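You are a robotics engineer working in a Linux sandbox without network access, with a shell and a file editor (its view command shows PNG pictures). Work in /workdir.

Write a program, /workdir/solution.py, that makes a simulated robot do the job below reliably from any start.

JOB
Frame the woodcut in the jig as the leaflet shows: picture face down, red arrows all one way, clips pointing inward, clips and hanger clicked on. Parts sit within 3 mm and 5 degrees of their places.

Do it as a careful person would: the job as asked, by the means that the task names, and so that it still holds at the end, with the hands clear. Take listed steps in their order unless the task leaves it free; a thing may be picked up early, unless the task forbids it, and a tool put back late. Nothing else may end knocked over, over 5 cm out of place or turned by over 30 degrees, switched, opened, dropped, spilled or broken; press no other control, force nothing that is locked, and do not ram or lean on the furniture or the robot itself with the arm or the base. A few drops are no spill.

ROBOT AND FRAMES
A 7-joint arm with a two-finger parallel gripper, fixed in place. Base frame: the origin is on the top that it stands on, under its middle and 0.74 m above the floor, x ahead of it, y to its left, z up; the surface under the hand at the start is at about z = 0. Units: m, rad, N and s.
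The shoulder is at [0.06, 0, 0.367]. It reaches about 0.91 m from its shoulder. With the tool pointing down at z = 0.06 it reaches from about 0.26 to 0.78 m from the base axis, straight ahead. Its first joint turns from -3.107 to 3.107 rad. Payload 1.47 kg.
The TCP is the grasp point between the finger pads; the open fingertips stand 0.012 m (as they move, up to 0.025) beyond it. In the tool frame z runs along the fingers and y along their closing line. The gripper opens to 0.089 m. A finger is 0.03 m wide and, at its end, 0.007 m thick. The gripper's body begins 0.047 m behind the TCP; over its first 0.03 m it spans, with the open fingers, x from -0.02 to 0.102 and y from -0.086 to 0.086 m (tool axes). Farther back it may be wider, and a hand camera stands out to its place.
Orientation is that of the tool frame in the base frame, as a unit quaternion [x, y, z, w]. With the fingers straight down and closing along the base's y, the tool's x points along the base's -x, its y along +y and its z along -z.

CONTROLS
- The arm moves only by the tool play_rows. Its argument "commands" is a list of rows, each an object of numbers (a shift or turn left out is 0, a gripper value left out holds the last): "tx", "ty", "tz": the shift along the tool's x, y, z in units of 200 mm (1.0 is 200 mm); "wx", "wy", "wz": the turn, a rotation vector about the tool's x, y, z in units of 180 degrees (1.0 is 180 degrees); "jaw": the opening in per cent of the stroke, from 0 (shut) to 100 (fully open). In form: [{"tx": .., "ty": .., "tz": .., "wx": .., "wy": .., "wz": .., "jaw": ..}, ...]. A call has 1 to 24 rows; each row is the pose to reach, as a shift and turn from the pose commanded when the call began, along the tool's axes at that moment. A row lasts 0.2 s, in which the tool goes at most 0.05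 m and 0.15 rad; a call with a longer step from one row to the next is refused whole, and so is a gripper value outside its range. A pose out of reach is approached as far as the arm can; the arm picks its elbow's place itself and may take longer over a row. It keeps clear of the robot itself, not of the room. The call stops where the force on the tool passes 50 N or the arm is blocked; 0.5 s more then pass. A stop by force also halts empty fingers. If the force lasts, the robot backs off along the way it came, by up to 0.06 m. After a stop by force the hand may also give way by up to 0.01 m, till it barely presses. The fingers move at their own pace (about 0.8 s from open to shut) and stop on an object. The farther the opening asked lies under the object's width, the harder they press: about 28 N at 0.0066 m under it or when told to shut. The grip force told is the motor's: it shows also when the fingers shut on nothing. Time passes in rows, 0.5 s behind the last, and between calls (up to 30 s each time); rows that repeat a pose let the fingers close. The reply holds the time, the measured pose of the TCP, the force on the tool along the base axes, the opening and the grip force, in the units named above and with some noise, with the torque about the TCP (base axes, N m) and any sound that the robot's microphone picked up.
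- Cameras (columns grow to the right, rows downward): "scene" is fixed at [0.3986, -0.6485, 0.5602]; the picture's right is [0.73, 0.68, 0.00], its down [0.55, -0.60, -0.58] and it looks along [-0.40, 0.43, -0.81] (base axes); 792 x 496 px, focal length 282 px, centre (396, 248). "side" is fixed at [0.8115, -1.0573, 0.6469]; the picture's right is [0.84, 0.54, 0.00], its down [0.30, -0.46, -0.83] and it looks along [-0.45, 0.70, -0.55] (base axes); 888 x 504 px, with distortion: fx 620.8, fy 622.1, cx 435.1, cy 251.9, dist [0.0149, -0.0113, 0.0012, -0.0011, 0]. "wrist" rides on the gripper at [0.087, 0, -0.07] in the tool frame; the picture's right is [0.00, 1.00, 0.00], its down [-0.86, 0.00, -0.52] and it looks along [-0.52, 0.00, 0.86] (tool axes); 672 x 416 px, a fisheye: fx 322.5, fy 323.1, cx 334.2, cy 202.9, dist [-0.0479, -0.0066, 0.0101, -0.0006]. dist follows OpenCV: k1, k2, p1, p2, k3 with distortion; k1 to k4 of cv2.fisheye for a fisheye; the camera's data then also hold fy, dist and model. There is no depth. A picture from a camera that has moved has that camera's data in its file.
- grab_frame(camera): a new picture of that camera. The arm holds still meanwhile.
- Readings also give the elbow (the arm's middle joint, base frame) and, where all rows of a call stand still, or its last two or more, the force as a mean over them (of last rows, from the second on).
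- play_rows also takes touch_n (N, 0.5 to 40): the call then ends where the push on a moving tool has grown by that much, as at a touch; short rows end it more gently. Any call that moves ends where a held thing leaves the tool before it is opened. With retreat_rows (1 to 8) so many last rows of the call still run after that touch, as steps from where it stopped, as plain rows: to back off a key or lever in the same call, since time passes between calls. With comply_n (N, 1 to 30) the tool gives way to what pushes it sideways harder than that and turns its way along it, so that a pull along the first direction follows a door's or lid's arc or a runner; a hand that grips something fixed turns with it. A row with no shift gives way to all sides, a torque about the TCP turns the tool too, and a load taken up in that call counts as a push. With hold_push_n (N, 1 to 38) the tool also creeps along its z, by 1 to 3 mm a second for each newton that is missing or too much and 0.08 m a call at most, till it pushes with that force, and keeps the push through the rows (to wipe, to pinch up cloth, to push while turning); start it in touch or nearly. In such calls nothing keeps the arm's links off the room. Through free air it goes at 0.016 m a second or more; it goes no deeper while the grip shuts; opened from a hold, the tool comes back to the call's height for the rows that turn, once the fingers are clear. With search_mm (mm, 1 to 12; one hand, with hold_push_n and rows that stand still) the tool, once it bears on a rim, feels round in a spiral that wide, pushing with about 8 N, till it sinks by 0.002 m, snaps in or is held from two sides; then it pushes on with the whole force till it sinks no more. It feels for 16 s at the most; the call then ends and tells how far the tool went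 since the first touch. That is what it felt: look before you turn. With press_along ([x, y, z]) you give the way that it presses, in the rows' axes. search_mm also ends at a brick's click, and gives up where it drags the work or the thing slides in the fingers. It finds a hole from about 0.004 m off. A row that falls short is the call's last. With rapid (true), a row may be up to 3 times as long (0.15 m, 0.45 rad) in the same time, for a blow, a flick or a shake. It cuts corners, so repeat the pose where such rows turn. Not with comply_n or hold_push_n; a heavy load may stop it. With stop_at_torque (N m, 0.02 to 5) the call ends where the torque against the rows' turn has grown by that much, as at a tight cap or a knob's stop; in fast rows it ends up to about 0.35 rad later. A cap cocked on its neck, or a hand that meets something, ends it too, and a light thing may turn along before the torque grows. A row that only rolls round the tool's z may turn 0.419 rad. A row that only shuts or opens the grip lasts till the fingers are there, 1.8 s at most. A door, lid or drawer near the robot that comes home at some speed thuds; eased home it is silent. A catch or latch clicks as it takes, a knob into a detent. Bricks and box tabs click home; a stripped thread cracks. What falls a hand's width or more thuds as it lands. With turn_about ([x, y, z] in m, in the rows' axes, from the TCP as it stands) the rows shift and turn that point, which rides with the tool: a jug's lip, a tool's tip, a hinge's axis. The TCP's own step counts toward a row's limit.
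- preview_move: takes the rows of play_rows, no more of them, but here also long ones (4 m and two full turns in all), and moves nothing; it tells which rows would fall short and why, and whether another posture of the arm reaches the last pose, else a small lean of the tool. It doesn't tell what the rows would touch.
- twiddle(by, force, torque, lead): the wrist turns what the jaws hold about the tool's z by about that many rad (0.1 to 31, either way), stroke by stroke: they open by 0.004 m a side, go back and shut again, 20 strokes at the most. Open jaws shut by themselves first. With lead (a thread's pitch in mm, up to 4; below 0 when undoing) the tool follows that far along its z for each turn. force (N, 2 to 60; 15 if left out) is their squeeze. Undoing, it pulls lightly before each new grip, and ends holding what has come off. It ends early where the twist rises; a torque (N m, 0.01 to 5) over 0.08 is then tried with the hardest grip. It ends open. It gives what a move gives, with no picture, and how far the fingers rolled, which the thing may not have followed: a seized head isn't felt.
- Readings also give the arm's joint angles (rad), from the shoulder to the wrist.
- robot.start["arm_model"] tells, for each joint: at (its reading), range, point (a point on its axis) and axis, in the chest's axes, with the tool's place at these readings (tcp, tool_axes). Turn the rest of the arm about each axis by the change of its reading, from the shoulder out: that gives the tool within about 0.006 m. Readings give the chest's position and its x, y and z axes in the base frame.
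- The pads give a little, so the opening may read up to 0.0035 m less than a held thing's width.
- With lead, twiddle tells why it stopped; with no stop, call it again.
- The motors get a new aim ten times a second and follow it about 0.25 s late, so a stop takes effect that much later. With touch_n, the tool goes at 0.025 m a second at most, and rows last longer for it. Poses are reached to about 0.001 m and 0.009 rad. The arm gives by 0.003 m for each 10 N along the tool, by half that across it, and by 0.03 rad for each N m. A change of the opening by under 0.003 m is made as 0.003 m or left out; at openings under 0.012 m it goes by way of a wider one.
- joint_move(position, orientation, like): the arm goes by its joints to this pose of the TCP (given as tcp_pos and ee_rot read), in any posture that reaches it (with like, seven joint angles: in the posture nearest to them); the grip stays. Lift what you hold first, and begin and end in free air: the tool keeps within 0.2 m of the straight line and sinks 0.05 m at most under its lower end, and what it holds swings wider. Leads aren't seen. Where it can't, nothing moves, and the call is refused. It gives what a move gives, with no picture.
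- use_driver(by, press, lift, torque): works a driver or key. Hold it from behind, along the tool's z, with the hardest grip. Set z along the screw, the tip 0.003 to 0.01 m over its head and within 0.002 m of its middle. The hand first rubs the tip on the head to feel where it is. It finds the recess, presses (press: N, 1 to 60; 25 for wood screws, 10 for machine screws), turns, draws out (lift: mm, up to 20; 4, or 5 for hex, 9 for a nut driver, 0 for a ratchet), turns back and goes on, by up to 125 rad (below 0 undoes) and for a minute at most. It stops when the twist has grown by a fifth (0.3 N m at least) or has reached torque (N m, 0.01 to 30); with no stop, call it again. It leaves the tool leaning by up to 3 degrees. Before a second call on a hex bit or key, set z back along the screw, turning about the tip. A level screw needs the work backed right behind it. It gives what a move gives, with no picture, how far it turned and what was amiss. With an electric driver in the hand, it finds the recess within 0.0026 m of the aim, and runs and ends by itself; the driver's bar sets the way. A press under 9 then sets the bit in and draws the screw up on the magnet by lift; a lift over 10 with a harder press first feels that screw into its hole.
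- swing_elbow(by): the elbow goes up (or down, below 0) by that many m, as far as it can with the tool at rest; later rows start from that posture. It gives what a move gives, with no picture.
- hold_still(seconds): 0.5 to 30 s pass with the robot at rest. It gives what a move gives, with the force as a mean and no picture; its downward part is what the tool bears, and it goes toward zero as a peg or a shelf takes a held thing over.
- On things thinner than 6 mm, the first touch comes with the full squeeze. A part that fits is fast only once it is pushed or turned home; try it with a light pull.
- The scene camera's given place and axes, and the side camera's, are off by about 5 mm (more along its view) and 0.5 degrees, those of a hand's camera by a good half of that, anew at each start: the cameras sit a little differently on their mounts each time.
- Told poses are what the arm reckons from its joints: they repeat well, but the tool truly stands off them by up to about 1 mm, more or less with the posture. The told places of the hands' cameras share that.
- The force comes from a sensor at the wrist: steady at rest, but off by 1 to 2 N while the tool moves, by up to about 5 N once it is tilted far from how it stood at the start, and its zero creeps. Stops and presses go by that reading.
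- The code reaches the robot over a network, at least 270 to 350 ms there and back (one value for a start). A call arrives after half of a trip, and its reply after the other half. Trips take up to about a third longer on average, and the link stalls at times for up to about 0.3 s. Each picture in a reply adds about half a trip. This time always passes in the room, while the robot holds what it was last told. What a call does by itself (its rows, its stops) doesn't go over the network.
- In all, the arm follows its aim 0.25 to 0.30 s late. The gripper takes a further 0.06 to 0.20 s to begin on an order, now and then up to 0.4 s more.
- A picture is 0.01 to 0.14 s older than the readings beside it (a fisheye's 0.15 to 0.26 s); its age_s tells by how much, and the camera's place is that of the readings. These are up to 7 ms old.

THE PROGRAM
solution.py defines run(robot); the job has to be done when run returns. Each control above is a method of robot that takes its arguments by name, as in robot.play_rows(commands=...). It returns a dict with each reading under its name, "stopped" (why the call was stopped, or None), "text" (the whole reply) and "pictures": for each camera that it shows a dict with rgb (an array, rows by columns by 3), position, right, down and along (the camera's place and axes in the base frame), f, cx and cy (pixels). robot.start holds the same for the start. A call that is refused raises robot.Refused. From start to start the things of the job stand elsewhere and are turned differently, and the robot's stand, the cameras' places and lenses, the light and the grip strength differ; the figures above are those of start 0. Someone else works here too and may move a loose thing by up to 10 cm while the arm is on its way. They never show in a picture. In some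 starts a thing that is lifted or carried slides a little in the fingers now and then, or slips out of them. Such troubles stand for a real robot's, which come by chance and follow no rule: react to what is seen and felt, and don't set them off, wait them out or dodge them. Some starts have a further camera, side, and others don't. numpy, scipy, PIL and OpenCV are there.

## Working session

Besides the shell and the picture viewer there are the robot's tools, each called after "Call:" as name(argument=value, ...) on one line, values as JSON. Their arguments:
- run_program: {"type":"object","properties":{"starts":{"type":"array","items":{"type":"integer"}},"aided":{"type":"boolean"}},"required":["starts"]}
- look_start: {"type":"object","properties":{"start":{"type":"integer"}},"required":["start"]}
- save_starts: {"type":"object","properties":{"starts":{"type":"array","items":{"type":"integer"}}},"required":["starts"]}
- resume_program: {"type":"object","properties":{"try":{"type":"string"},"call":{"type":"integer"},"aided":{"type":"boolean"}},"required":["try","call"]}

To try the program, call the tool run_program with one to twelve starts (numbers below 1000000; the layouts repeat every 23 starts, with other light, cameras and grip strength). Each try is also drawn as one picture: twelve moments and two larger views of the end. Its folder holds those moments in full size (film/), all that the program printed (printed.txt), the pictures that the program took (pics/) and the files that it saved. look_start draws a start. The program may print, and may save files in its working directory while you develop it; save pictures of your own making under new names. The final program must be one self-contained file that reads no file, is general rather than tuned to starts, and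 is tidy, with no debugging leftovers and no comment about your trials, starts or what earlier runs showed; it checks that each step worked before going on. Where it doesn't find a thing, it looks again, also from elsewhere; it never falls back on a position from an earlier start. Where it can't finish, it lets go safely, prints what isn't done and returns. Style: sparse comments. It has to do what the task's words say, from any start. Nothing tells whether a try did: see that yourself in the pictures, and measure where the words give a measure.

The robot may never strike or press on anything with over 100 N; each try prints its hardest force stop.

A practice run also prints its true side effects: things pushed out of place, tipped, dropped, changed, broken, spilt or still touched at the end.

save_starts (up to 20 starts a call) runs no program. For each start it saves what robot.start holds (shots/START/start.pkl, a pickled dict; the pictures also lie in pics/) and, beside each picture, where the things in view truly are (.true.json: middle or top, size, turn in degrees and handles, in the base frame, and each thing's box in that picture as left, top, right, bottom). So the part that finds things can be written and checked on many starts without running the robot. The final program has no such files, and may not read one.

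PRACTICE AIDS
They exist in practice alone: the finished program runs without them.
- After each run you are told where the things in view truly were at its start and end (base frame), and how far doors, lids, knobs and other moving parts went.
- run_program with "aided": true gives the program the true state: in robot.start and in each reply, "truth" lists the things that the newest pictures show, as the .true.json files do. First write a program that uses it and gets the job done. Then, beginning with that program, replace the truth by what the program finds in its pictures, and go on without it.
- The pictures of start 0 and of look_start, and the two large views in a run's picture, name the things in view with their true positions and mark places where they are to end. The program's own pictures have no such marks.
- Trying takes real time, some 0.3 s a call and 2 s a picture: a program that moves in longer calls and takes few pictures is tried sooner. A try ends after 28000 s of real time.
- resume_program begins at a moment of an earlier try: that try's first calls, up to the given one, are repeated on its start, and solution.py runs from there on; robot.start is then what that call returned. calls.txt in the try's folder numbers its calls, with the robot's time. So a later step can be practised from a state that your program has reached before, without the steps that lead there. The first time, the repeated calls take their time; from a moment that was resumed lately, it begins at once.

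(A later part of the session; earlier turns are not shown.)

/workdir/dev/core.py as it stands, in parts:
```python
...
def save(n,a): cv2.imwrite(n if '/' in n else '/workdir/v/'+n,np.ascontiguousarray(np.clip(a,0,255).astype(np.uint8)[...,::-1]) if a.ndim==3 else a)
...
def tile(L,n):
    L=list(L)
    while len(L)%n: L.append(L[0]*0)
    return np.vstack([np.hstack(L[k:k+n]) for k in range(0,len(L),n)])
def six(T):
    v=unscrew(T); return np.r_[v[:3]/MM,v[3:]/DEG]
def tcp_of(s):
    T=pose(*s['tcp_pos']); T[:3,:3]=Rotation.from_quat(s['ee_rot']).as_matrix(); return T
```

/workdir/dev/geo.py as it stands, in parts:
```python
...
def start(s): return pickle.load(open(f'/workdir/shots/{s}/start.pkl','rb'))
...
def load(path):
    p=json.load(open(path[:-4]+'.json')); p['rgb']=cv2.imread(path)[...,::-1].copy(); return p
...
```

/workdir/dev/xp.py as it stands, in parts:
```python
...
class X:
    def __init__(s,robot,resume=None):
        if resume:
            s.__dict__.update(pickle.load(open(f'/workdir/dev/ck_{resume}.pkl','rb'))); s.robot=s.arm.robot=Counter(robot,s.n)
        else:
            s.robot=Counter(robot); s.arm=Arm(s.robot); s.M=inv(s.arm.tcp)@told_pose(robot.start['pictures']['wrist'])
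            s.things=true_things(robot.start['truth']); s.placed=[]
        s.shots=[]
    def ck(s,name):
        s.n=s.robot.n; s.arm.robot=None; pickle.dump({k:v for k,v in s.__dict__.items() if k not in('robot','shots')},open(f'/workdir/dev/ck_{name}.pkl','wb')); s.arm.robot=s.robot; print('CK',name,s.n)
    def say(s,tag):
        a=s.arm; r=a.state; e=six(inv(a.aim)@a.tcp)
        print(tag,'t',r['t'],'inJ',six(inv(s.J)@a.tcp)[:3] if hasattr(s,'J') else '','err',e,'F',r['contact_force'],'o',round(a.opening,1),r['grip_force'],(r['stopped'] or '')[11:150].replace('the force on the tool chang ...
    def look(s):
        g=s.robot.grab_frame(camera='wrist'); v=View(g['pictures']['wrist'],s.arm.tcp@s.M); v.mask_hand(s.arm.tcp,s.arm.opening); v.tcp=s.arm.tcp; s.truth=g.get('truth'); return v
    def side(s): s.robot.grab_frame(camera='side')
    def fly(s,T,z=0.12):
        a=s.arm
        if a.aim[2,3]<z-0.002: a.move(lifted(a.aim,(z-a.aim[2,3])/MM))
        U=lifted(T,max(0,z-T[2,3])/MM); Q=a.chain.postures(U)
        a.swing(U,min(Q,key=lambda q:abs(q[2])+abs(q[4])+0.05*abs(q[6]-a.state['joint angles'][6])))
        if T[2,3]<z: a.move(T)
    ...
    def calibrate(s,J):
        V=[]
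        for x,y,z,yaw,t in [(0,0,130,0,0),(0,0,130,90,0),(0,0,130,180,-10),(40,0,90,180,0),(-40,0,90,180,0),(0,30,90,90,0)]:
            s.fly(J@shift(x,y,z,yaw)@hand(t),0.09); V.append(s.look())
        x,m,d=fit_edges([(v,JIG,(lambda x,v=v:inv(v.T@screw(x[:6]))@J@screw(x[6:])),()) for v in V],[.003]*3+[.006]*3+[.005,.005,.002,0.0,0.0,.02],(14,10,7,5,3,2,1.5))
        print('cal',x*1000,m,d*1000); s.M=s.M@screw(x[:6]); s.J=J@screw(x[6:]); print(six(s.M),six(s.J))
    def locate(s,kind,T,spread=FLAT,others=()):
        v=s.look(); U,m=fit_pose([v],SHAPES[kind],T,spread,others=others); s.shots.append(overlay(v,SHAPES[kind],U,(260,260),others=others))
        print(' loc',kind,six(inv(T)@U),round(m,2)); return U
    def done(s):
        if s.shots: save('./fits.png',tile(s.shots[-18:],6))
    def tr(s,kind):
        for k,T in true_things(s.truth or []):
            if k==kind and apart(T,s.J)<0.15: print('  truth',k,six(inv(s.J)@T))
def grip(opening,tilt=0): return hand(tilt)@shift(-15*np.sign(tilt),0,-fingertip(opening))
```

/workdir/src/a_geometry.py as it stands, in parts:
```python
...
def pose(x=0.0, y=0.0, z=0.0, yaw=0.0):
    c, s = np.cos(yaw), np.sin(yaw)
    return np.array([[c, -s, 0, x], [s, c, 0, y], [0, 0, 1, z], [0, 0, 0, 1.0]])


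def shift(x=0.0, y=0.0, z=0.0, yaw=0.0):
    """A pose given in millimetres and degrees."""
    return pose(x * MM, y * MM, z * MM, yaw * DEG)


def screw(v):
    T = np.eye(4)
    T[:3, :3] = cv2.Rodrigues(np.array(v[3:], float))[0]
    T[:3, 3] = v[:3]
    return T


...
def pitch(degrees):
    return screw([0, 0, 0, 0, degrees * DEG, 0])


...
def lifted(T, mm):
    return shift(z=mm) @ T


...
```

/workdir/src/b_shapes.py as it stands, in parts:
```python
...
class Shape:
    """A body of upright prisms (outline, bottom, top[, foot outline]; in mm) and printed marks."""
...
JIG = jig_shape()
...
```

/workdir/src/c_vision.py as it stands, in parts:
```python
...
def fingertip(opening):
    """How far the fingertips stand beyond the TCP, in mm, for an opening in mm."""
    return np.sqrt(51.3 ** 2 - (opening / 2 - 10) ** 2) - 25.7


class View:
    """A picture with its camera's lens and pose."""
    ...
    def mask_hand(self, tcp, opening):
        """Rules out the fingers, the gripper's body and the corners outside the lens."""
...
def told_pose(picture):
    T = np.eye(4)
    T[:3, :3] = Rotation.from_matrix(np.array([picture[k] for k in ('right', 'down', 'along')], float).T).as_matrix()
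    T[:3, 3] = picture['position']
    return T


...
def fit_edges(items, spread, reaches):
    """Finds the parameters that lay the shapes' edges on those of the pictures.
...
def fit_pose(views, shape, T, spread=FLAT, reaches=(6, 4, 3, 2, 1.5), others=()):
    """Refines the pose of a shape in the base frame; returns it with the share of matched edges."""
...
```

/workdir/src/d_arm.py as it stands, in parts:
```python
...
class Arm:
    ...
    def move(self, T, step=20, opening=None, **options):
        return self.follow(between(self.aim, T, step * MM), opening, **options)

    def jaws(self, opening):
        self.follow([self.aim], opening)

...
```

```bash
cd /workdir; cut -c1-200 runs/006_start0/printed.txt | grep -v '^\(t:\|tcp_pos\|ee_rot\|contact_f\|mean f\|ft_t\|opening\|grip_f\|joint a\|elbow\)' | head -48; cd dev; cat > t1.py <<'E'
from core import *
import glob
F=sorted(glob.glob('../runs/003_start0/pics/*wrist.png'))
I=[cv2.imread(f)[...,::-1] for f in F]
G=sorted(glob.glob('../runs/006_start0/pics/*wrist.png'))
H=[cv2.imread(f)[...,::-1] for f in G[-6:]]
save('a.png',tile([I[6],I[7],H[1],H[2],H[3],H[5]],2))
E
python3 t1.py
```

```text
cal [ -2.78   4.37  -2.85  -9.57  10.59 -12.74  -0.29  -0.44   0.72   0.     0.    10.68] 0.9002292892139105 [0.09 0.16 0.22 0.28 0.41 0.46 0.02 0.02 0.25 0.   0.   0.49]
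[ 85.39  -1.78 -74.77 -25.   -24.44  86.69] [ 300.44 -380.29    9.72    0.      0.     90.61]
 loc long rail [-0.15 -0.21  0.    0.    0.    0.72] 0.84
 loc long rail [ 0.5  -0.51  0.73 -0.44  0.07  0.45] 0.87
low t 38.8 inJ [ -0.64 -40.66  48.08] err [-0.1  -0.11 -0.22  0.04 -0.23 -0.24] F [0.2, 0.0, -0.5] o 22.0 27.8  
placed t 42.4 inJ [ -1.05 -41.06  36.78] err [-0.51 -0.11  0.03 -0.04 -0.15 -0.24] F [-0.2, 0.1, 0.5] o 22.0 27.9 row 7: TOUCH 
 loc long rail [-0.34 -0.52 -0.14  0.    0.    0.07] 0.83
CK r1 29
 loc long rail [2.23 0.52 0.   0.   0.   0.36] 0.77
pin t 58.1 inJ [-246.71 -158.14   41.38] err [ 0.36  0.5  -0.12  0.33 -0.   -0.11] F [-0.3, -0.4, -0.3] o 20.0 0.1  
shut t 59.6 inJ [-246.51 -158.14   41.18] err [ 0.1   0.39 -0.1   0.19  0.03 -0.06] F [0.0, -0.5, 0.0] o 4.9 26.4  
lift t 62.3 inJ [-246.71 -158.04   48.88] err [-0.04  0.58  0.2   0.19  0.03 -0.06] F [-0.4, -0.4, -0.6] o 4.9 26.2  
set t 68.6 inJ [-145.03  -95.02   41.18] err [ 0.33 -0.35  0.36  0.13  0.04  0.08] F [-0.2, -0.5, 0.4] o 4.9 26.8 row 6: TOUCH 
 loc long rail [ 0.64  0.06  0.    0.    0.   -0.26] 0.09
 loc long rail [-2.02 -0.79  0.32 -1.36 -0.06  0.55] 0.87
low t 92.1 inJ [-2.07 41.16 48.58] err [ 0.01  0.04 -0.31  0.1   0.06  0.23] F [0.3, -0.1, -0.5] o 22.0 28.3  
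placed t 95.7 inJ [-2.37 41.36 37.78] err [ 0.31 -0.15  0.02  0.02 -0.02  0.23] F [0.4, -0.3, 0.3] o 22.0 28.0 row 7: TOUCH 
 loc long rail [-0.77 -0.35 -0.42  0.    0.   -0.2 ] 0.87
CK r2 62
 loc short rail [-0.7   0.1   0.    0.    0.    1.18] 0.87
 loc short rail [ 1.06 -0.39  0.6   0.04 -0.26  0.59] 0.84
low t 121.4 inJ [88.39 -0.71 48.18] err [ 0.17 -0.19 -0.19  0.04 -0.08 -0.32] F [0.4, -0.1, 0.1] o 22.0 27.9  
placed t 125.0 inJ [86.18 -1.08 36.78] err [-0.2   0.21  0.01  0.04  0.04  0.14] F [0.3, -0.1, 0.3] o 22.0 28.3 row 7: TOUCH 
 loc short rail [ 0.15 -0.33  0.14  0.    0.   -0.19] 0.65
 loc short rail [-0.02 -0.37  0.    0.    0.    1.15] 0.74
 loc short rail [ 0.36 -0.45  0.45 -0.31 -0.06  0.64] 0.76
low t 152.2 inJ [-88.71   0.28  47.98] err [ 0.03 -0.03  0.16  0.15 -0.05  0.09] F [-0.1, 0.1, -0.1] o 22.0 27.9  
placed t 155.4 inJ [-86.71   0.56  42.98] err [-0.24  0.57  0.01  0.15  0.06  0.09] F [-0.8, 0.3, 0.7] o 22.0 27.7 row 6: TOUCH 
 loc short rail [ 0.19 -0.27  0.62  0.    0.   -0.25] 0.55
  truth long rail [  0.85 -41.58  -0.72   0.     0.    -0.61]
  truth long rail [  0.73  41.43  -0.72   0.     0.   179.39]
  truth short rail [86.29 -0.49 -0.72  0.    0.   89.39]
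  truth short rail [-85.7    1.35  -1.72  -0.    -0.   -90.61]
CK r4 96
 loc key [0.38 0.5  0.   0.   0.   1.1 ] 0.7
shut t 170.2 inJ [ 107.29 -309.83   26.48] err [-0.27  0.43  0.16 -0.11  0.02  0.12] F [0.0, 0.1, 0.3] o 9.5 28.0  
 loc key [-0.07  0.    0.74 -0.08 -1.75  0.09] 0.59
hover t 179.0 inJ [82.62 39.46 59.88] err [-0.17  0.07  0.71  0.01  0.21 -0.16] F [0.2, 0.0, 0.2] o 9.5 27.4  
touch t 182.3 inJ [82.52 39.46 46.98] err [-0.22  0.14 -0.01 -0.1   0.17 -0.17] F [0.0, 0.0, 0.1] o 9.5 28.0 row 8: TOUCH 
 loc key [-0.05 -0.    0.02 -0.08  0.25  0.09] 0.38
search t 200.4 inJ [81.89 37.36 46.68] err [ 0.37 -0.49 -2.22 -0.    0.    0.  ] F [-0.6, 3.9, 7.5] o 9.5 27.8  {'the tool went since the first touch': [0.0019, -0.0007, 0.0001]}
 loc key [-0.11  0.33  0.03 -0.16  0.37  0.07] 0.45
free t 204.2 inJ [81.69 36.97 69.68] err [ 0.47 -0.05 -0.23 -0.    0.    0.  ] F [0.2, -0.2, 0.0] o 18.4 0.1  
push t 210.2 inJ [82.2  38.06 50.68] err [-0.41  0.56 -0.02 -0.52 -0.14 -0.27] F [-0.2, 0.1, 1.5] o 0.0 22.1 row 14: TOUCH 
  truth key [ 83.7   37.54   9.28   0.     0.   134.39]
 loc key [-0.01  0.24  0.    0.    0.    0.12] 0.62
shut t 224.8 inJ [258.64 -71.23  25.98] err [-0.11 -0.14  0.66 -0.01  0.32  0.12] F [0.2, 0.0, 0.0] o 9.5 28.0  
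 loc key [ 0.47  0.    0.82 -0.12 -0.43  0.13] 0.57
```

View /workdir/v/a.png

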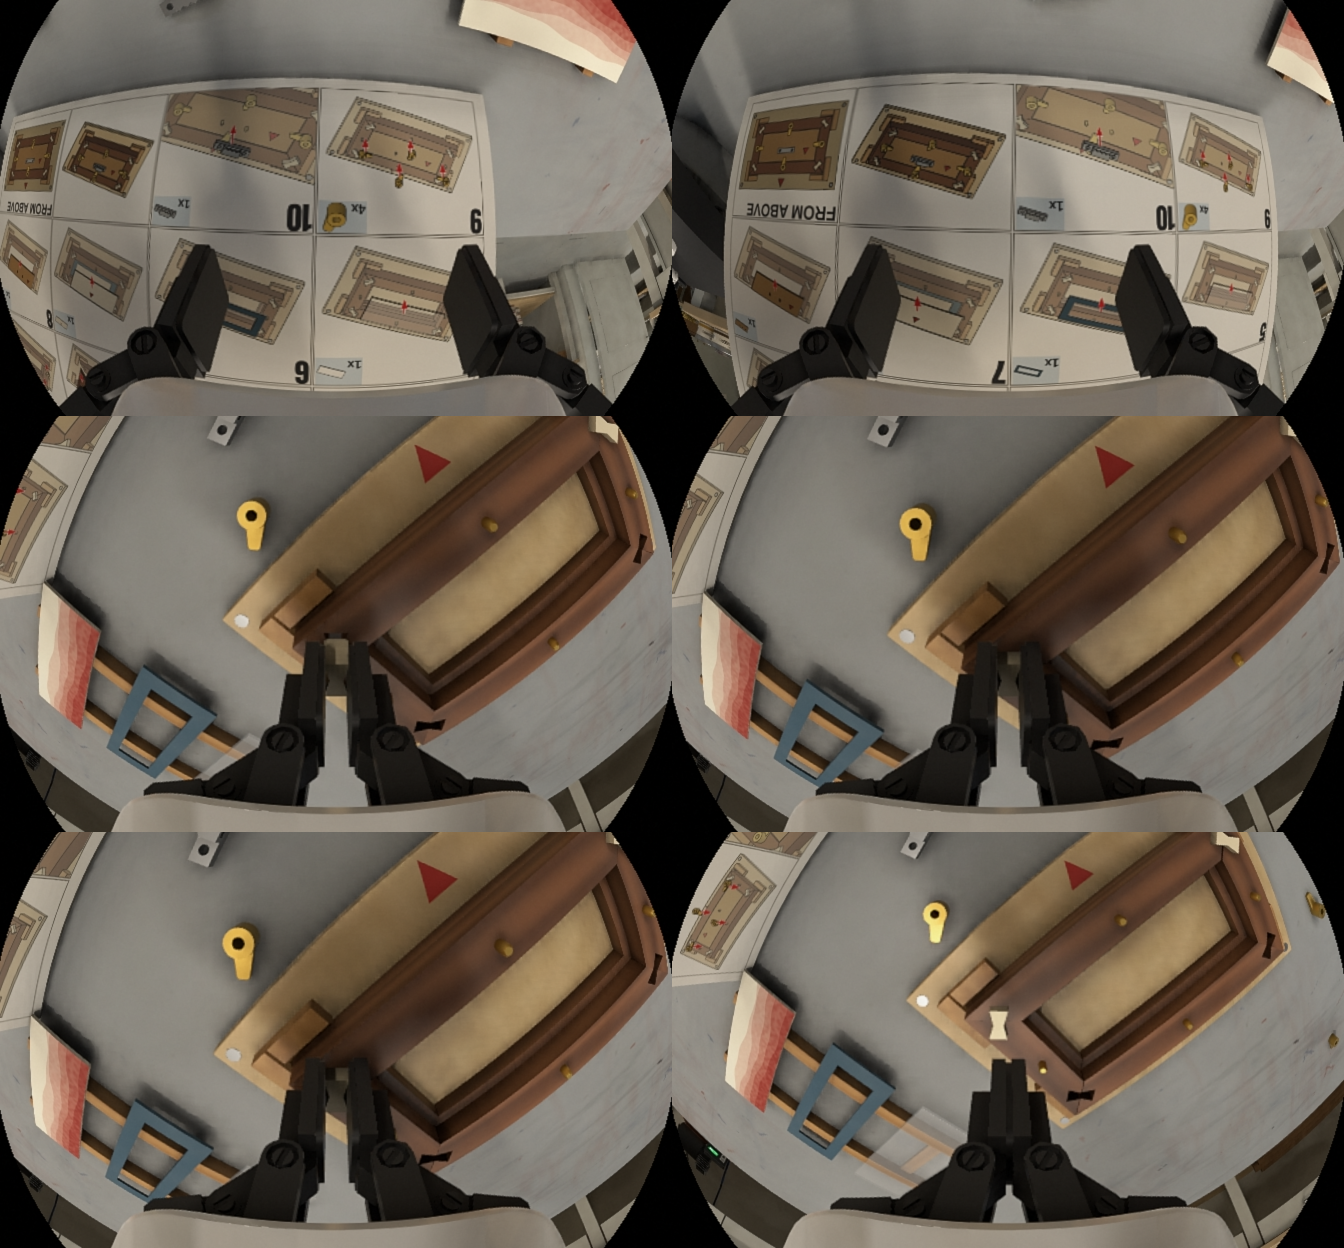

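```bash
cd /workdir/dev; cat > t1.py <<'E'
from core import *
import glob
F=sorted(glob.glob('../runs/003_start0/pics/*wrist.png'))
I=[cv2.imread(f)[...,::-1] for f in F]
z=lambda a,k:cv2.resize(a[::-1,::-1],None,fx=k,fy=k,interpolation=cv2.INTER_LANCZOS4)
A=z(I[7][80:230,170:490],4.5)
B=[cv2.imread(f'../runs/{r}_start0/pics/000_wrist.png')[...,::-1].astype(float) for r in ('004','005','006')]
print([np.abs(B[0]-b).mean() for b in B])
C=z(I[8][80:230,170:490],4.5)
save('a.png',np.vstack([A,C])*1.4)
E
python3 t1.py; cat ../runs/00[56]_start0/pics/000_wrist.json | tr -d ' \n'
```

```text
[np.float64(0.0), np.float64(0.0), np.float64(0.0)]
{"position":[0.4181,-0.1281,0.3216],"right":[0.0011,1.0,-0.0003],"down":[0.8556,-0.0008,0.5178],"along":[0.5178,-0.0009,-0.8556],"f":322.5,"cx":334.2,"cy":202.9,"fy":323.1,"dist":[-0.0479,-0.0066,0.0101,-0.0006],"model":"fisheye","age_s":0.237}{"position":[0.4181,-0.1281,0.3216],"right":[0.0011,1.0,-0.0003],"down":[0.8556,-0.0008,0.5178],"along":[0.5178,-0.0009,-0.8556],"f":322.5,"cx":334.2,"cy":202.9,"fy":323.1,"dist":[-0.0479,-0.0066,0.0101,-0.0006],"model":"fisheye","age_s":0.237}
```

View /workdir/v/a.png

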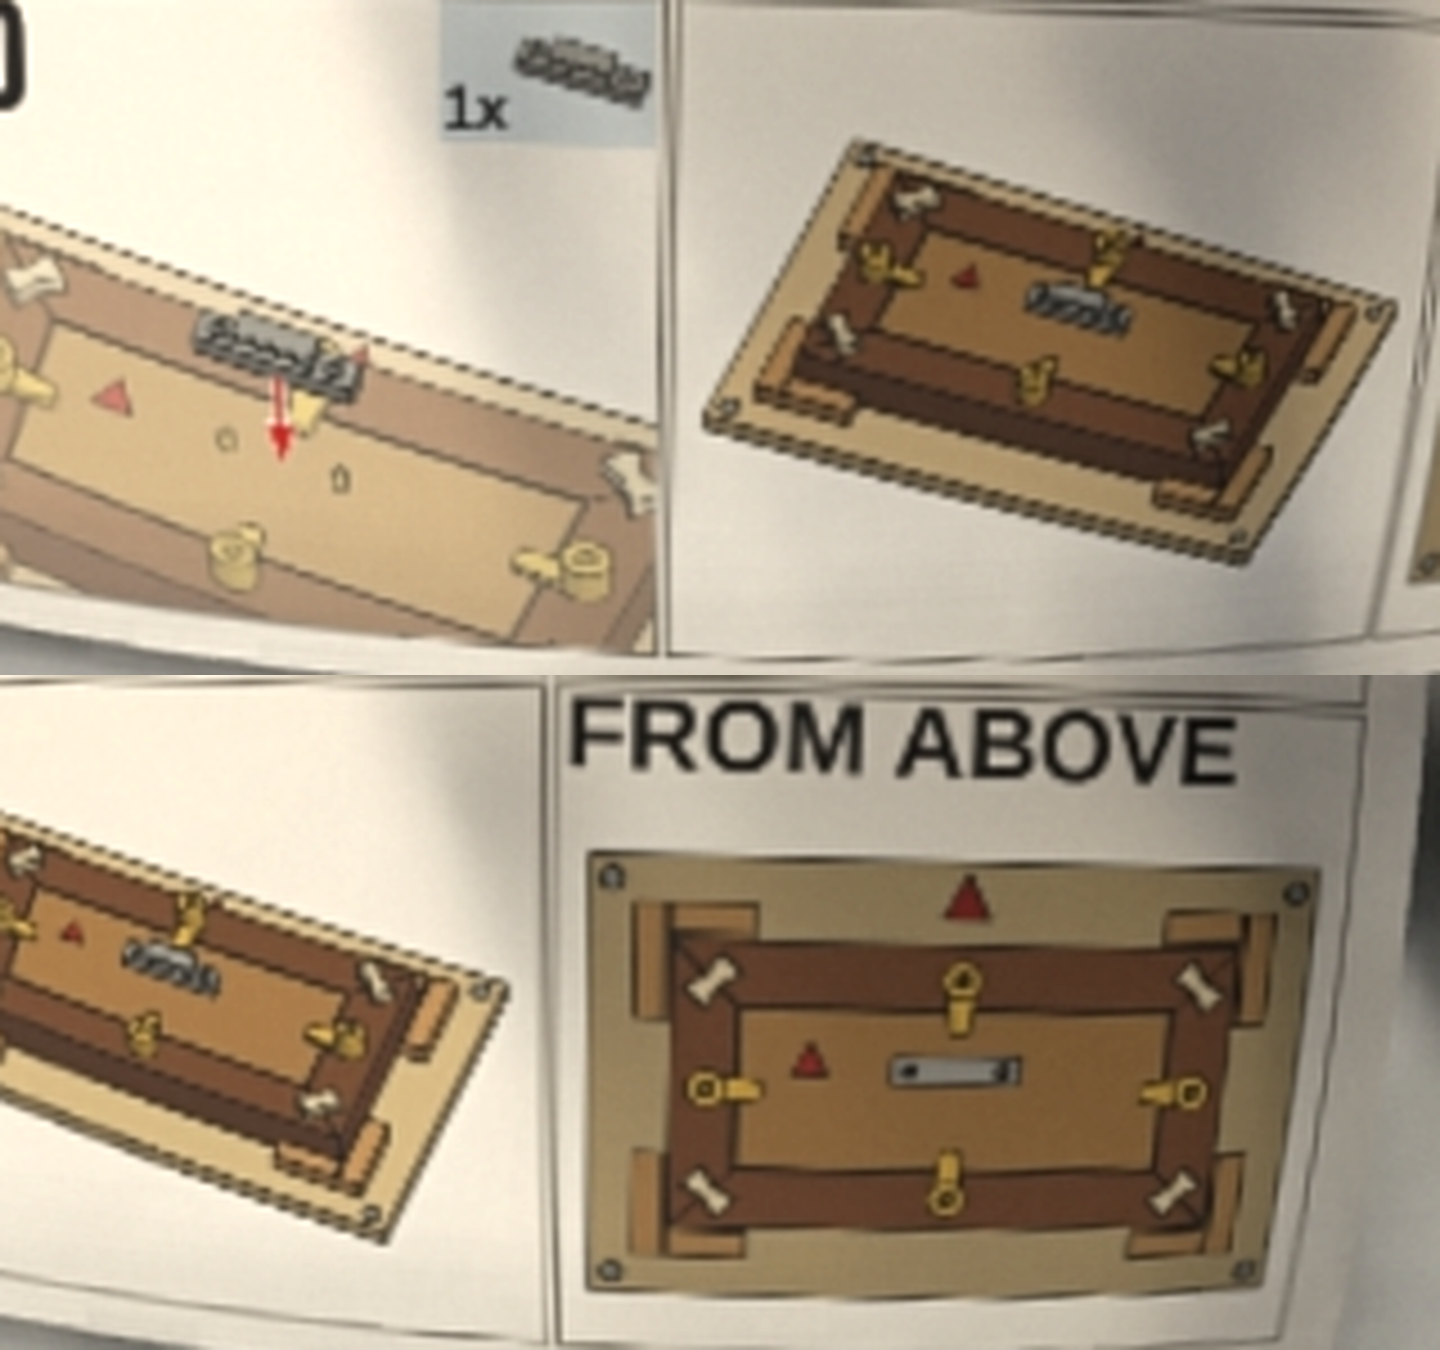

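```bash
cd /workdir/dev; cat > t1.py <<'E'
from core import *
import glob,geo
s0=pickle.load(open('../shots/0/start.pkl','rb'))
M0=inv(tcp_of(s0))@told_pose(s0['pictures']['wrist'])
J=pose(.3002,-.3802,.009,np.pi/2)
for r in ('005','006'):
    F=sorted(glob.glob(f'../runs/{r}_start0/pics/*wrist.png'))[1:7]
    P=[geo.load(f) for f in F]; print([p['age_s'] for p in P])
    C=screw(np.array([-2.45,3.52,-1.03,-7.78,8.09,-6.15])/1000)
    V=[View(p,shift(1.1,-1.1,-.3)@told_pose(p)@C) for p in P]
    for v in V:
        v.mask_hand(v.T@inv(M0@C),88.7)
        U,m=fit_pose([v],JIG,J,(.003,.003,.003,.01,.01,.02),(12,8,6,4,3,2,1.5)); print(six(U),round(m,2),six(v.T)[:3])
E
python3 t1.py
```

```text
[0.23, 0.224, 0.24, 0.235, 0.25, 0.234]
[ 300.97 -379.37    7.4    -0.01    0.05   90.2 ] 0.89 [ 300.65 -464.52  211.5 ]
[ 299.14 -379.62    7.31    0.11    0.22   90.18] 0.93 [ 381.72 -377.54  211.19]
[ 299.63 -381.19    7.17   -0.11    0.12   90.18] 0.88 [ 295.55 -310.02  224.43]
[ 299.66 -381.28    7.31   -0.15    0.06   90.22] 0.89 [ 295.13 -256.38  171.39]
[ 299.75 -381.26    7.27   -0.09    0.24   90.18] 0.93 [ 295.43 -336.38  171.19]
[ 299.06 -379.43    7.05    0.02    0.15   90.25] 0.92 [ 352.33 -377.64  171.11]
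[0.23, 0.224, 0.24, 0.225, 0.24, 0.227]
[ 300.8  -379.08    7.07   -0.04   -0.04   90.2 ] 0.89 [ 302.36 -464.52  211.29]
[ 299.26 -379.58    7.29   -0.1     0.13   90.21] 0.95 [ 384.52 -377.44  211.4 ]
[ 299.8  -381.15    7.12   -0.06    0.09   90.19] 0.9 [ 297.74 -309.6   224.73]
[ 299.68 -381.13    7.42   -0.18   -0.02   90.21] 0.91 [ 298.24 -255.16  171.21]
[ 299.43 -381.35    7.1    -0.18    0.01   90.24] 0.94 [ 298.04 -335.36  170.81]
[ 299.09 -379.68    7.06   -0.04    0.13   90.29] 0.91 [ 353.93 -377.64  171.3 ]
```

```bash
cd /workdir/dev; cat > t1.py <<'E'
from core import *
for k in range(0,26,2):
    s0=pickle.load(open(f'../shots/{k}/start.pkl','rb')); p=s0['pictures']['wrist']
    print(k,six(inv(tcp_of(s0))@told_pose(p)),p['f'],p['cx'],p['cy'],p['dist'],s0['tcp_pos'],list(s0['pictures']))
E
python3 t1.py
```

```text
0 [ 87.66   1.   -70.08 -24.32 -24.38  87.65] 322.5 334.2 202.9 [-0.05 -0.01  0.01 -0.  ] [0.5059, -0.1291, 0.2517] ['scene', 'wrist', 'side']
2 [ 85.3   -1.24 -70.4  -24.43 -24.39  87.68] 322.5 334.2 202.9 [-0.05 -0.01  0.01 -0.  ] [0.0485, -0.3962, 0.335] ['scene', 'wrist', 'side']
4 [ 87.5   -0.82 -70.4  -24.35 -24.39  87.54] 322.5 334.2 202.9 [-0.05 -0.01  0.01 -0.  ] [0.2482, -0.3492, 0.3336] ['scene', 'wrist', 'side']
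6 [ 87.3    1.2  -70.2  -24.38 -24.49  87.62] 322.5 334.2 202.9 [-0.05 -0.01  0.01 -0.  ] [0.3559, -0.3246, 0.2853] ['scene', 'wrist', 'side']
8 [ 87.4   -0.8  -70.1  -24.35 -24.4   87.48] 322.5 334.2 202.9 [-0.05 -0.01  0.01 -0.  ] [0.4478, -0.0333, 0.3488] ['scene', 'wrist', 'side']
10 [ 84.96   0.2  -70.17 -24.38 -24.34  87.62] 322.5 334.2 202.9 [-0.05 -0.01  0.01 -0.  ] [0.3231, -0.3367, 0.3235] ['scene', 'wrist', 'side']
12 [ 87.31  -0.72 -70.3  -24.34 -24.41  87.72] 322.5 334.2 202.9 [-0.05 -0.01  0.01 -0.  ] [0.3663, -0.3077, 0.2527] ['scene', 'wrist', 'side']
14 [ 85.78   1.53 -70.22 -24.36 -24.46  87.66] 322.5 334.2 202.9 [-0.05 -0.01  0.01 -0.  ] [0.3686, -0.3494, 0.3376] ['scene', 'wrist', 'side']
16 [ 85.3   -0.84 -70.4  -24.44 -24.42  87.61] 322.5 334.2 202.9 [-0.05 -0.01  0.01 -0.  ] [0.2855, -0.3022, 0.2587] ['scene', 'wrist', 'side']
18 [ 87.5    0.47 -70.4  -24.36 -24.45  87.58] 322.5 334.2 202.9 [-0.05 -0.01  0.01 -0.  ] [0.1983, -0.3871, 0.2447] ['scene', 'wrist', 'side']
20 [ 87.1    1.6  -70.3  -24.29 -24.39  87.72] 322.5 334.2 202.9 [-0.05 -0.01  0.01 -0.  ] [0.442, -0.1662, 0.2888] ['scene', 'wrist', 'side']
22 [ 85.     0.1  -70.2  -24.39 -24.41  87.43] 322.5 334.2 202.9 [-0.05 -0.01  0.01 -0.  ] [0.3226, -0.2577, 0.2572] ['scene', 'wrist', 'side']
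24 [ 84.7    1.1  -70.3  -24.47 -24.44  87.59] 322.5 334.2 202.9 [-0.05 -0.01  0.01 -0.  ] [0.4698, -0.2542, 0.2889] ['scene', 'wrist', 'side']
```

```bash
cd /workdir; cat >> src/b_shapes.py <<'E'
FINGER = Shape([(box(-15, 15, 1.3, 6.8), -18, 0), (box(-15, 15, 1.3, 11.5), -36, -18)], step=1)
E
python3 - <<'E'
p='/workdir/dev/xp.py'; s=open(p).read()
a=s.index("    def look(s):"); b=s.index("    def side(s)")
s=s[:a]+'''    def look(s):
        g=s.robot.grab_frame(camera='wrist'); p=g['pictures']['wrist']; v=View(p,s.B@told_pose(p)@s.C); v.tcp=v.T@inv(s.M); v.reading=s.arm.tcp; v.opening=s.arm.opening
        v.mask_hand(v.tcp,s.arm.opening); s.truth=g.get('truth')
        e=six(inv(s.arm.tcp)@v.tcp)
        if hasattr(s,'J') and (np.abs(e[:3]).max()>0.25 or np.abs(e[3:]).max()>0.12): print('   pic-vs-reading',e)
        return v
'''+s[b:]
s=s.replace("s.placed=[]","s.placed=[]; s.B=np.eye(4); s.C=np.eye(4)")
a=s.index("        x,m,d=fit_edges("); b=s.index("    def locate")
s=s[:a]+'''        A=np.vstack([np.c_[v.reading[:3,:3],np.eye(3)[:,:2]] for v in V]); y=np.concatenate([v.T[:3,3]-v.reading[:3,3] for v in V])
        c=np.linalg.lstsq(A,y,rcond=None)[0]; print('b',c*1000,(y-A@c)*1000)
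        s.B=pose(-c[3],-c[4]); s.M[:3,3]=c[:3]; s.M[:3,:3]=Rotation.from_matrix([v.reading[:3,:3].T@v.T[:3,:3] for v in V]).mean().as_matrix()
        for v in V: v.T=s.B@v.T
        def finger(v,k): return (v,FINGER,lambda x:inv(s.M@screw(x[:6]))@pose(x[12],k*x[13],x[14])@shift(0,k*v.opening/2,fingertip(v.opening),90-90*k),())
        open_=[]
        for v in V:
            w=View.__new__(View); w.__dict__.update(v.__dict__); w.valid=np.ones_like(v.valid); open_.append(w)
        for F in (0,1):
            x,m,d=fit_edges([(v,JIG,(lambda x,v=v:inv(v.T@screw(x[:6]))@J@screw(x[6:12])),()) for v in V]+[finger(v,k) for v in open_*F for k in (1,-1)],[.003]*3+[.006]*3+[.005,.005,.002,0.0,0.0,.02]+[.001]*3,(14,10,7,5,3,2,1.5))
            print('cal',x*1000,m,d*1000)
        s.C=screw(x[:6]); s.M=s.M@s.C; s.J=J@screw(x[6:12]); print(six(s.M),six(s.J))
'''+s[b:]
open(p,'w').write(s)
E
cat > solution.py <<'E'
import sys; sys.path.insert(0,'/workdir/dev')
from xp import *
INHAND=(2*MM,1*MM,2*MM,1*DEG,3*DEG,1*DEG)
def sheet(s,kind,T,zs):
    a=s.arm
    G=shift(61,0,-3)@grip(58)
    a.jaws(72); s.fly(lifted(T@shift(20)@grip(58),90),0.1); T=s.locate(kind,T,(3*MM,3*MM,1*MM,0,0,5*DEG))
    a.move(lifted(T@G,20)); s.look(); a.move(T@G,3,touch_n=4); s.say('down'); a.jaws(0); s.say('shut')
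    a.move(lifted(a.aim,50)); T=s.locate(kind,a.tcp@inv(G),INHAND)
    P=pose(.47,-.35,0,np.pi/2+.3)
    s.fly(lifted(P@G,12),0.1); a.move(lifted(a.aim,-20),2,touch_n=3); s.say('tips on table'); a.jaws(70); a.move(lifted(a.aim,60)); T=s.locate(kind,P,(3*MM,3*MM,1*MM,0,0,5*DEG))
    G=shift(61,0,0)@grip(58)
    a.jaws(64); a.move(lifted(T@G,8)); a.move(lifted(T@G,-5),2,touch_n=3); s.say('table'); a.move(lifted(a.aim,1)); a.jaws(0); s.say('shut')
    print(a.move(lifted(a.aim,30))); s.say('up'); T=s.locate(kind,a.tcp@inv(G),INHAND); H=inv(a.tcp)@T
    Q=lambda z,t:s.J@shift(-74,0,z)@pitch(-t)@shift(74)@inv(H)
    s.fly(Q(35,7),0.11); a.move(Q(24,7)); s.say('hover'); s.look(); s.locate(kind,a.tcp@H,INHAND)
    a.move(Q(0,7),2,touch_n=3); s.say('in'); print('  sheet',six(inv(s.J)@a.tcp@H@shift(-74))); s.look()
    a.jaws(66); a.move(lifted(a.aim,60)); s.look(); s.tr(kind)
    a.jaws(40); a.move(s.J@shift(30,0,28)@grip(40)); a.move(lifted(a.aim,-22),2,touch_n=3); s.say('feel'); print('  top',six(inv(s.J)@a.tcp@shift(z=fingertip(a.opening)))[2]); a.move(lifted(a.aim,50))
def run(robot):
    s=X(robot,'r4'); a=s.arm; s.B=np.eye(4); s.C=np.eye(4); s.M=inv(tcp_of(pickle.load(open('/workdir/shots/0/start.pkl','rb'))))@told_pose(pickle.load(open('/workdir/shots/0/start.pkl','rb'))['pictures']['wrist']); J=s.J; del s.J
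    try:
        a.move(lifted(a.aim,40)); a.jaws(88.7); s.calibrate(pose(.300,-.380,.009,np.pi/2))
        sheet(s,'pane',pose(.317,-.636,.012,94*DEG),9.5)
        sheet(s,'mount',pose(.233,-.641,.012,93*DEG),12.5); s.ck('mount')
    finally: s.done()
E
```

```text
(no output)
```

Call:
resume_program(try="006_start0", call=96, aided=true)

```text
start 0: the program ran to its end; ended at 298 s after 91 calls; force stops 0; side effects: none; picture: runs/007_start0/film.png
truly, at the start (base frame, m): long frame rail middle [0.459, -0.29, 0.015], turned 107.0 degrees; long frame rail middle [0.468, -0.629, 0.015], turned -115.0 degrees; short frame rail middle [0.561, -0.071, 0.015], turned -64.0 degrees; short frame rail middle [0.395, 0.033, 0.015], turned 93.0 degrees; dovetail key middle [0.297, -0.044, 0.009], turned -119.0 degrees; dovetail key middle [0.179, -0.282, 0.009], turned 110.0 degrees; dovetail key middle [0.61, -0.269, 0.009], turned 162.0 degrees; dovetail key middle [0.369, -0.121, 0.009], turned 93.0 degrees; acrylic pane middle [0.345, -0.649, 0.014], turned 87.0 degrees; window mount middle [0.255, -0.645, 0.013], turned 87.0 degrees; woodcut card middle [0.165, -0.641, 0.013], turned 87.0 degrees; backing board middle [0.231, -0.147, 0.017], turned 98.0 degrees; frame clip middle [0.392, -0.057, 0.006], turned -169.0 degrees; frame clip middle [0.565, -0.196, 0.006], turned -88.0 degrees; frame clip middle [0.201, -0.456, 0.006], turned -141.0 degrees; frame clip middle [0.367, -0.202, 0.006], turned 107.0 degrees
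truly, at the end (base frame, m): long frame rail middle [0.339, -0.38, 0.025], turned 90.0 degrees; long frame rail middle [0.259, -0.38, 0.027], turned -90.0 degrees; short frame rail middle [0.3, -0.297, 0.024], turned 180.0 degrees; short frame rail middle [0.301, -0.464, 0.024], turned 0.0 degrees; dovetail key middle [0.297, -0.044, 0.009], turned -119.0 degrees; dovetail key middle [0.179, -0.282, 0.009], turned 110.0 degrees; dovetail key middle [0.61, -0.269, 0.009], turned 162.0 degrees; dovetail key middle [0.369, -0.121, 0.009], turned 93.0 degrees; acrylic pane middle [0.296, -0.381, 0.024], turned 90.0 degrees; window mount middle [0.478, -0.351, 0.001], turned 107.0 degrees; woodcut card middle [0.136, -0.65, 0.013], turned 93.0 degrees; backing board middle [0.231, -0.147, 0.017], turned 98.0 degrees; frame clip middle [0.392, -0.057, 0.006], turned -169.0 degrees; frame clip middle [0.565, -0.196, 0.006], turned -88.0 degrees; frame clip middle [0.201, -0.456, 0.006], turned -141.0 degrees; frame clip middle [0.367, -0.202, 0.006], turned 107.0 degrees
]
 loc pane [-0.65 -0.08 -0.05  0.24  0.11 -0.05] 0.99
in t 227.0 inJ [56.61 -0.83 48.98] err [-0.43 -0.41  0.08 -0.12  0.22 -0.29] F [0.2, 0.1, 0.4] o 58.0 27.9 row 10: TOUCH 
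  sheet [-73.72  -1.04   8.85   0.1   -6.78   0.3 ]
   pic-vs-reading [0.27 0.05 0.07 0.05 0.07 0.05]
   pic-vs-reading [ 0.41 -0.26  0.28  0.04  0.08  0.05]
  truth pane [-0.69 -0.82 11.38  0.    0.   -0.01]
feel t 237.5 inJ [29.91  0.08 40.78] err [ 0.09  0.08 -0.03 -0.08 -0.08 -0.15] F [0.2, -0.1, 0.0] o 40.0 0.4 row 8: TOUCH 
  top 16.16214594084637
 loc mount [-0.63 -0.17 -2.49  0.    0.    0.23] 0.85
   pic-vs-reading [ 0.14  0.4   0.62 -0.13  0.05  0.03]
down t 249.6 inJ [-200.58   70.51   23.68] err [ 0.18  0.08  0.03  0.16  0.   -0.17] F [0.2, 0.0, 0.3] o 72.0 0.3 row 7: TOUCH 
shut t 251.6 inJ [-201.68   69.81   27.28] err [ 1.32 -0.56 -3.57  0.24  0.09 -0.25] F [1.3, 0.0, 3.7] o 58.3 26.8  
   pic-vs-reading [ 0.72  0.35 -0.18  0.05  0.18  0.03]
 loc mount [ 2.29 -0.2  -4.46  0.77 -0.06  0.55] 0.73
tips on table t 262.3 inJ [  87.19 -151.83   21.68] err [ 1.32  0.38 -0.03  0.11  0.34  0.2 ] F [-4.0, -1.4, 11.0] o 15.7 4.7 row 7: TOUCH 
 loc mount [-1.11  2.8  -3.68  0.    0.   -0.11] 0.5
table t 271.6 inJ [  86.39 -150.53   16.18] err [ 0.59 -0.82 -0.04  0.32  0.05 -0.01] F [-0.2, -0.5, 1.5] o 64.4 0.1 row 3: TOUCH 
shut t 274.7 inJ [  85.59 -150.23   20.18] err [ 1.26 -0.3  -3.04  0.07  0.09 -0.01] F [-0.7, -0.4, 8.9] o 0.0 22.1  
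stopped in row 2: the held thing left the tool; the commanded pose is now the measured one
up t 275.9 inJ [  86.59 -149.43   46.38] err [ 0.07  0.17 -0.04  0.07  0.09 -0.01] F [0.3, -0.3, 0.0] o 0.0 21.8 row 2: the held thing left the tool; the commanded pose is now the measured one 
   pic-vs-reading [ 0.05  0.03  0.61 -0.04 -0.05 -0.02]
 loc mount [-0.02  0.05 -0.55  0.1   0.11 -0.1 ] 0.2
hover t 282.1 inJ [56.91  0.17 63.18] err [ 0.27  0.08 -0.31 -0.12  0.13 -0.3 ] F [0.0, 0.0, 0.0] o 0.0 22.3  
   pic-vs-reading [-0.12  0.36 -0.09 -0.    0.01  0.01]
   pic-vs-reading [-0.12  0.36 -0.09 -0.    0.01  0.02]
 loc mount [-5.8  -0.2   4.21  0.16  1.75 -0.41] 0.2
in t 286.8 inJ [57.01  0.27 40.98] err [ 0.2   0.18 -0.   -0.12  0.13 -0.3 ] F [-0.3, 0.3, 0.5] o 0.0 22.5 row 12: TOUCH 
  sheet [-74.29  -0.47   2.38   0.1   -6.87   0.3 ]
   pic-vs-reading [-0.38 -0.15  0.3  -0.02  0.02  0.01]
feel t 296.8 inJ [29.91 -0.82 45.68] err [ 0.09 -0.82 -0.01  0.08  0.08  0.01] F [0.3, -0.3, 1.1] o 40.0 0.2 row 6: TOUCH 
  top 21.06214594094489
CK mount 187
```

```bash
cd /workdir; cut -c1-200 runs/007_start0/printed.txt | head -24; cd dev; cat > t1.py <<'E'
from core import *
import glob,sys
G=sorted(glob.glob(f'../runs/{sys.argv[1]}/pics/*[et].png')); print(len(G))
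H=[cv2.imread(G[int(k)])[...,::-1] for k in sys.argv[2:]]
H=[cv2.resize(h,(560,347),interpolation=cv2.INTER_AREA) for h in H]
for h,k in zip(H,sys.argv[2:]): cv2.putText(h,G[int(k)].split('/')[-1][:3],(2,14),0,.5,(255,255,0))
save('a.png',tile(H,3))
E
cp t1.py pics.py; ls ../runs/007_start0/pics | grep png | tr '\n' ' '; python3 pics.py 007_start0 -18 -17 -16 -13 -11 -10 -9 -8 -7 -6 -5 -1
```

```text
b [ 86.79  -0.09 -70.04  -1.05   1.03] [ 0.02  0.06 -0.04  0.06  0.11  0.26  0.08  0.44  0.28 -0.21 -0.12 -0.04  0.09 -0.33 -0.23 -0.04 -0.16 -0.14]
cal [-0.88  4.29 -3.21 -5.19  4.63 -4.42 -0.35 -0.22  0.55  0.    0.    0.63  0.    0.    0.  ] 0.6624316522040091 [0.12 0.2  0.27 0.31 0.5  0.51 0.03 0.02 0.31 0.   0.   0.54 1.   1.   1.  ]
cal [-1.25  2.66 -0.67 -5.9   6.02 -3.27 -0.31 -0.18 -2.38  0.    0.    0.15  7.42 -4.23 -5.75] 0.5771439771017661 [0.04 0.23 0.33 0.31 0.25 0.32 0.02 0.02 0.39 0.   0.   0.4  0.09 0.04 0.39]
[ 84.87  -1.34 -71.99 -24.89 -24.47  87.32] [ 300.18 -380.31    6.62    0.      0.     90.01]
   pic-vs-reading [-0.42 -0.28  0.46 -0.11  0.07 -0.11]
 loc pane [ 0.28 -0.04 -3.37  0.    0.    0.34] 0.99
   pic-vs-reading [-0.26  0.05 -0.26  0.06  0.06  0.03]
down t 191.2 inJ [-194.69  -12.79   23.78] err [ 0.15 -0.59  0.04  0.    0.    0.21] F [0.2, 0.1, 0.9] o 72.0 0.1 row 7: TOUCH 
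shut t 193.2 inJ [-196.19  -12.59   26.98] err [ 1.63 -0.28 -3.16 -0.02  0.65  0.13] F [-0.2, -0.3, 5.2] o 58.0 27.8  
   pic-vs-reading [ 0.45 -0.16 -1.03  0.08  0.05  0.02]
 loc pane [ 1.25 -0.39 -4.84  1.37 -0.17  0.17] 0.72
tips on table t 204.0 inJ [  87.99 -152.33   15.68] err [ 0.71 -0.33  0.04 -0.02  0.16 -0.06] F [-0.1, 0.0, 0.6] o 58.0 27.4 row 7: TOUCH 
   pic-vs-reading [ 0.34 -0.04 -0.25  0.07 -0.02  0.  ]
 loc pane [ 0.35 -0.07 -2.7   0.    0.    0.22] 0.99
table t 212.4 inJ [  88.69 -151.93   13.88] err [ 0.27 -0.31  0.01 -0.02  0.16  0.16] F [0.2, 0.0, 0.3] o 64.1 0.0 row 6: TOUCH 
shut t 215.6 inJ [  88.79 -151.83   15.48] err [ 0.14 -0.25 -0.59 -0.02  0.16  0.16] F [-0.6, 0.4, 2.8] o 58.0 27.7  
None
up t 216.9 inJ [  88.79 -151.33   44.28] err [-0.01  0.23  0.61 -0.02  0.16  0.16] F [0.1, -0.3, -0.4] o 58.0 27.4  
   pic-vs-reading [-0.49  0.38 -0.14  0.05 -0.01 -0.02]
 loc pane [ 0.97  0.24 -2.82 -0.05 -0.3   0.15] 0.95
hover t 223.0 inJ [56.71 -0.53 64.68] err [-0.54 -0.11  0.01 -0.04  0.14 -0.3 ] F [0.3, 0.1, -0.3] o 58.0 27.7  
   pic-vs-reading [-0.21  0.2   0.35 -0.06  0.04  0.04]
   pic-vs-reading [-0.12  0.21  0.25 -0.06  0.05  0.03]
 loc pane [-0.65 -0.08 -0.05  0.24  0.11 -0.05] 0.99
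121_wrist.png 126_wrist.png 128_wrist.png 131_wrist.png 133_wrist.png 135_wrist.png 137_wrist.png 141_wrist.png 143_wrist.png 148_wrist.png 156_wrist.png 164_wrist.png 169_wrist.png 170_wrist.png 173_wrist.png 176_wrist.png 185_wrist.png 187_wrist.png 192_wrist.png 200_wrist.png 207_wrist.png 213_wrist.png 214_wrist.png 216_wrist.png 219_wrist.png 25
```

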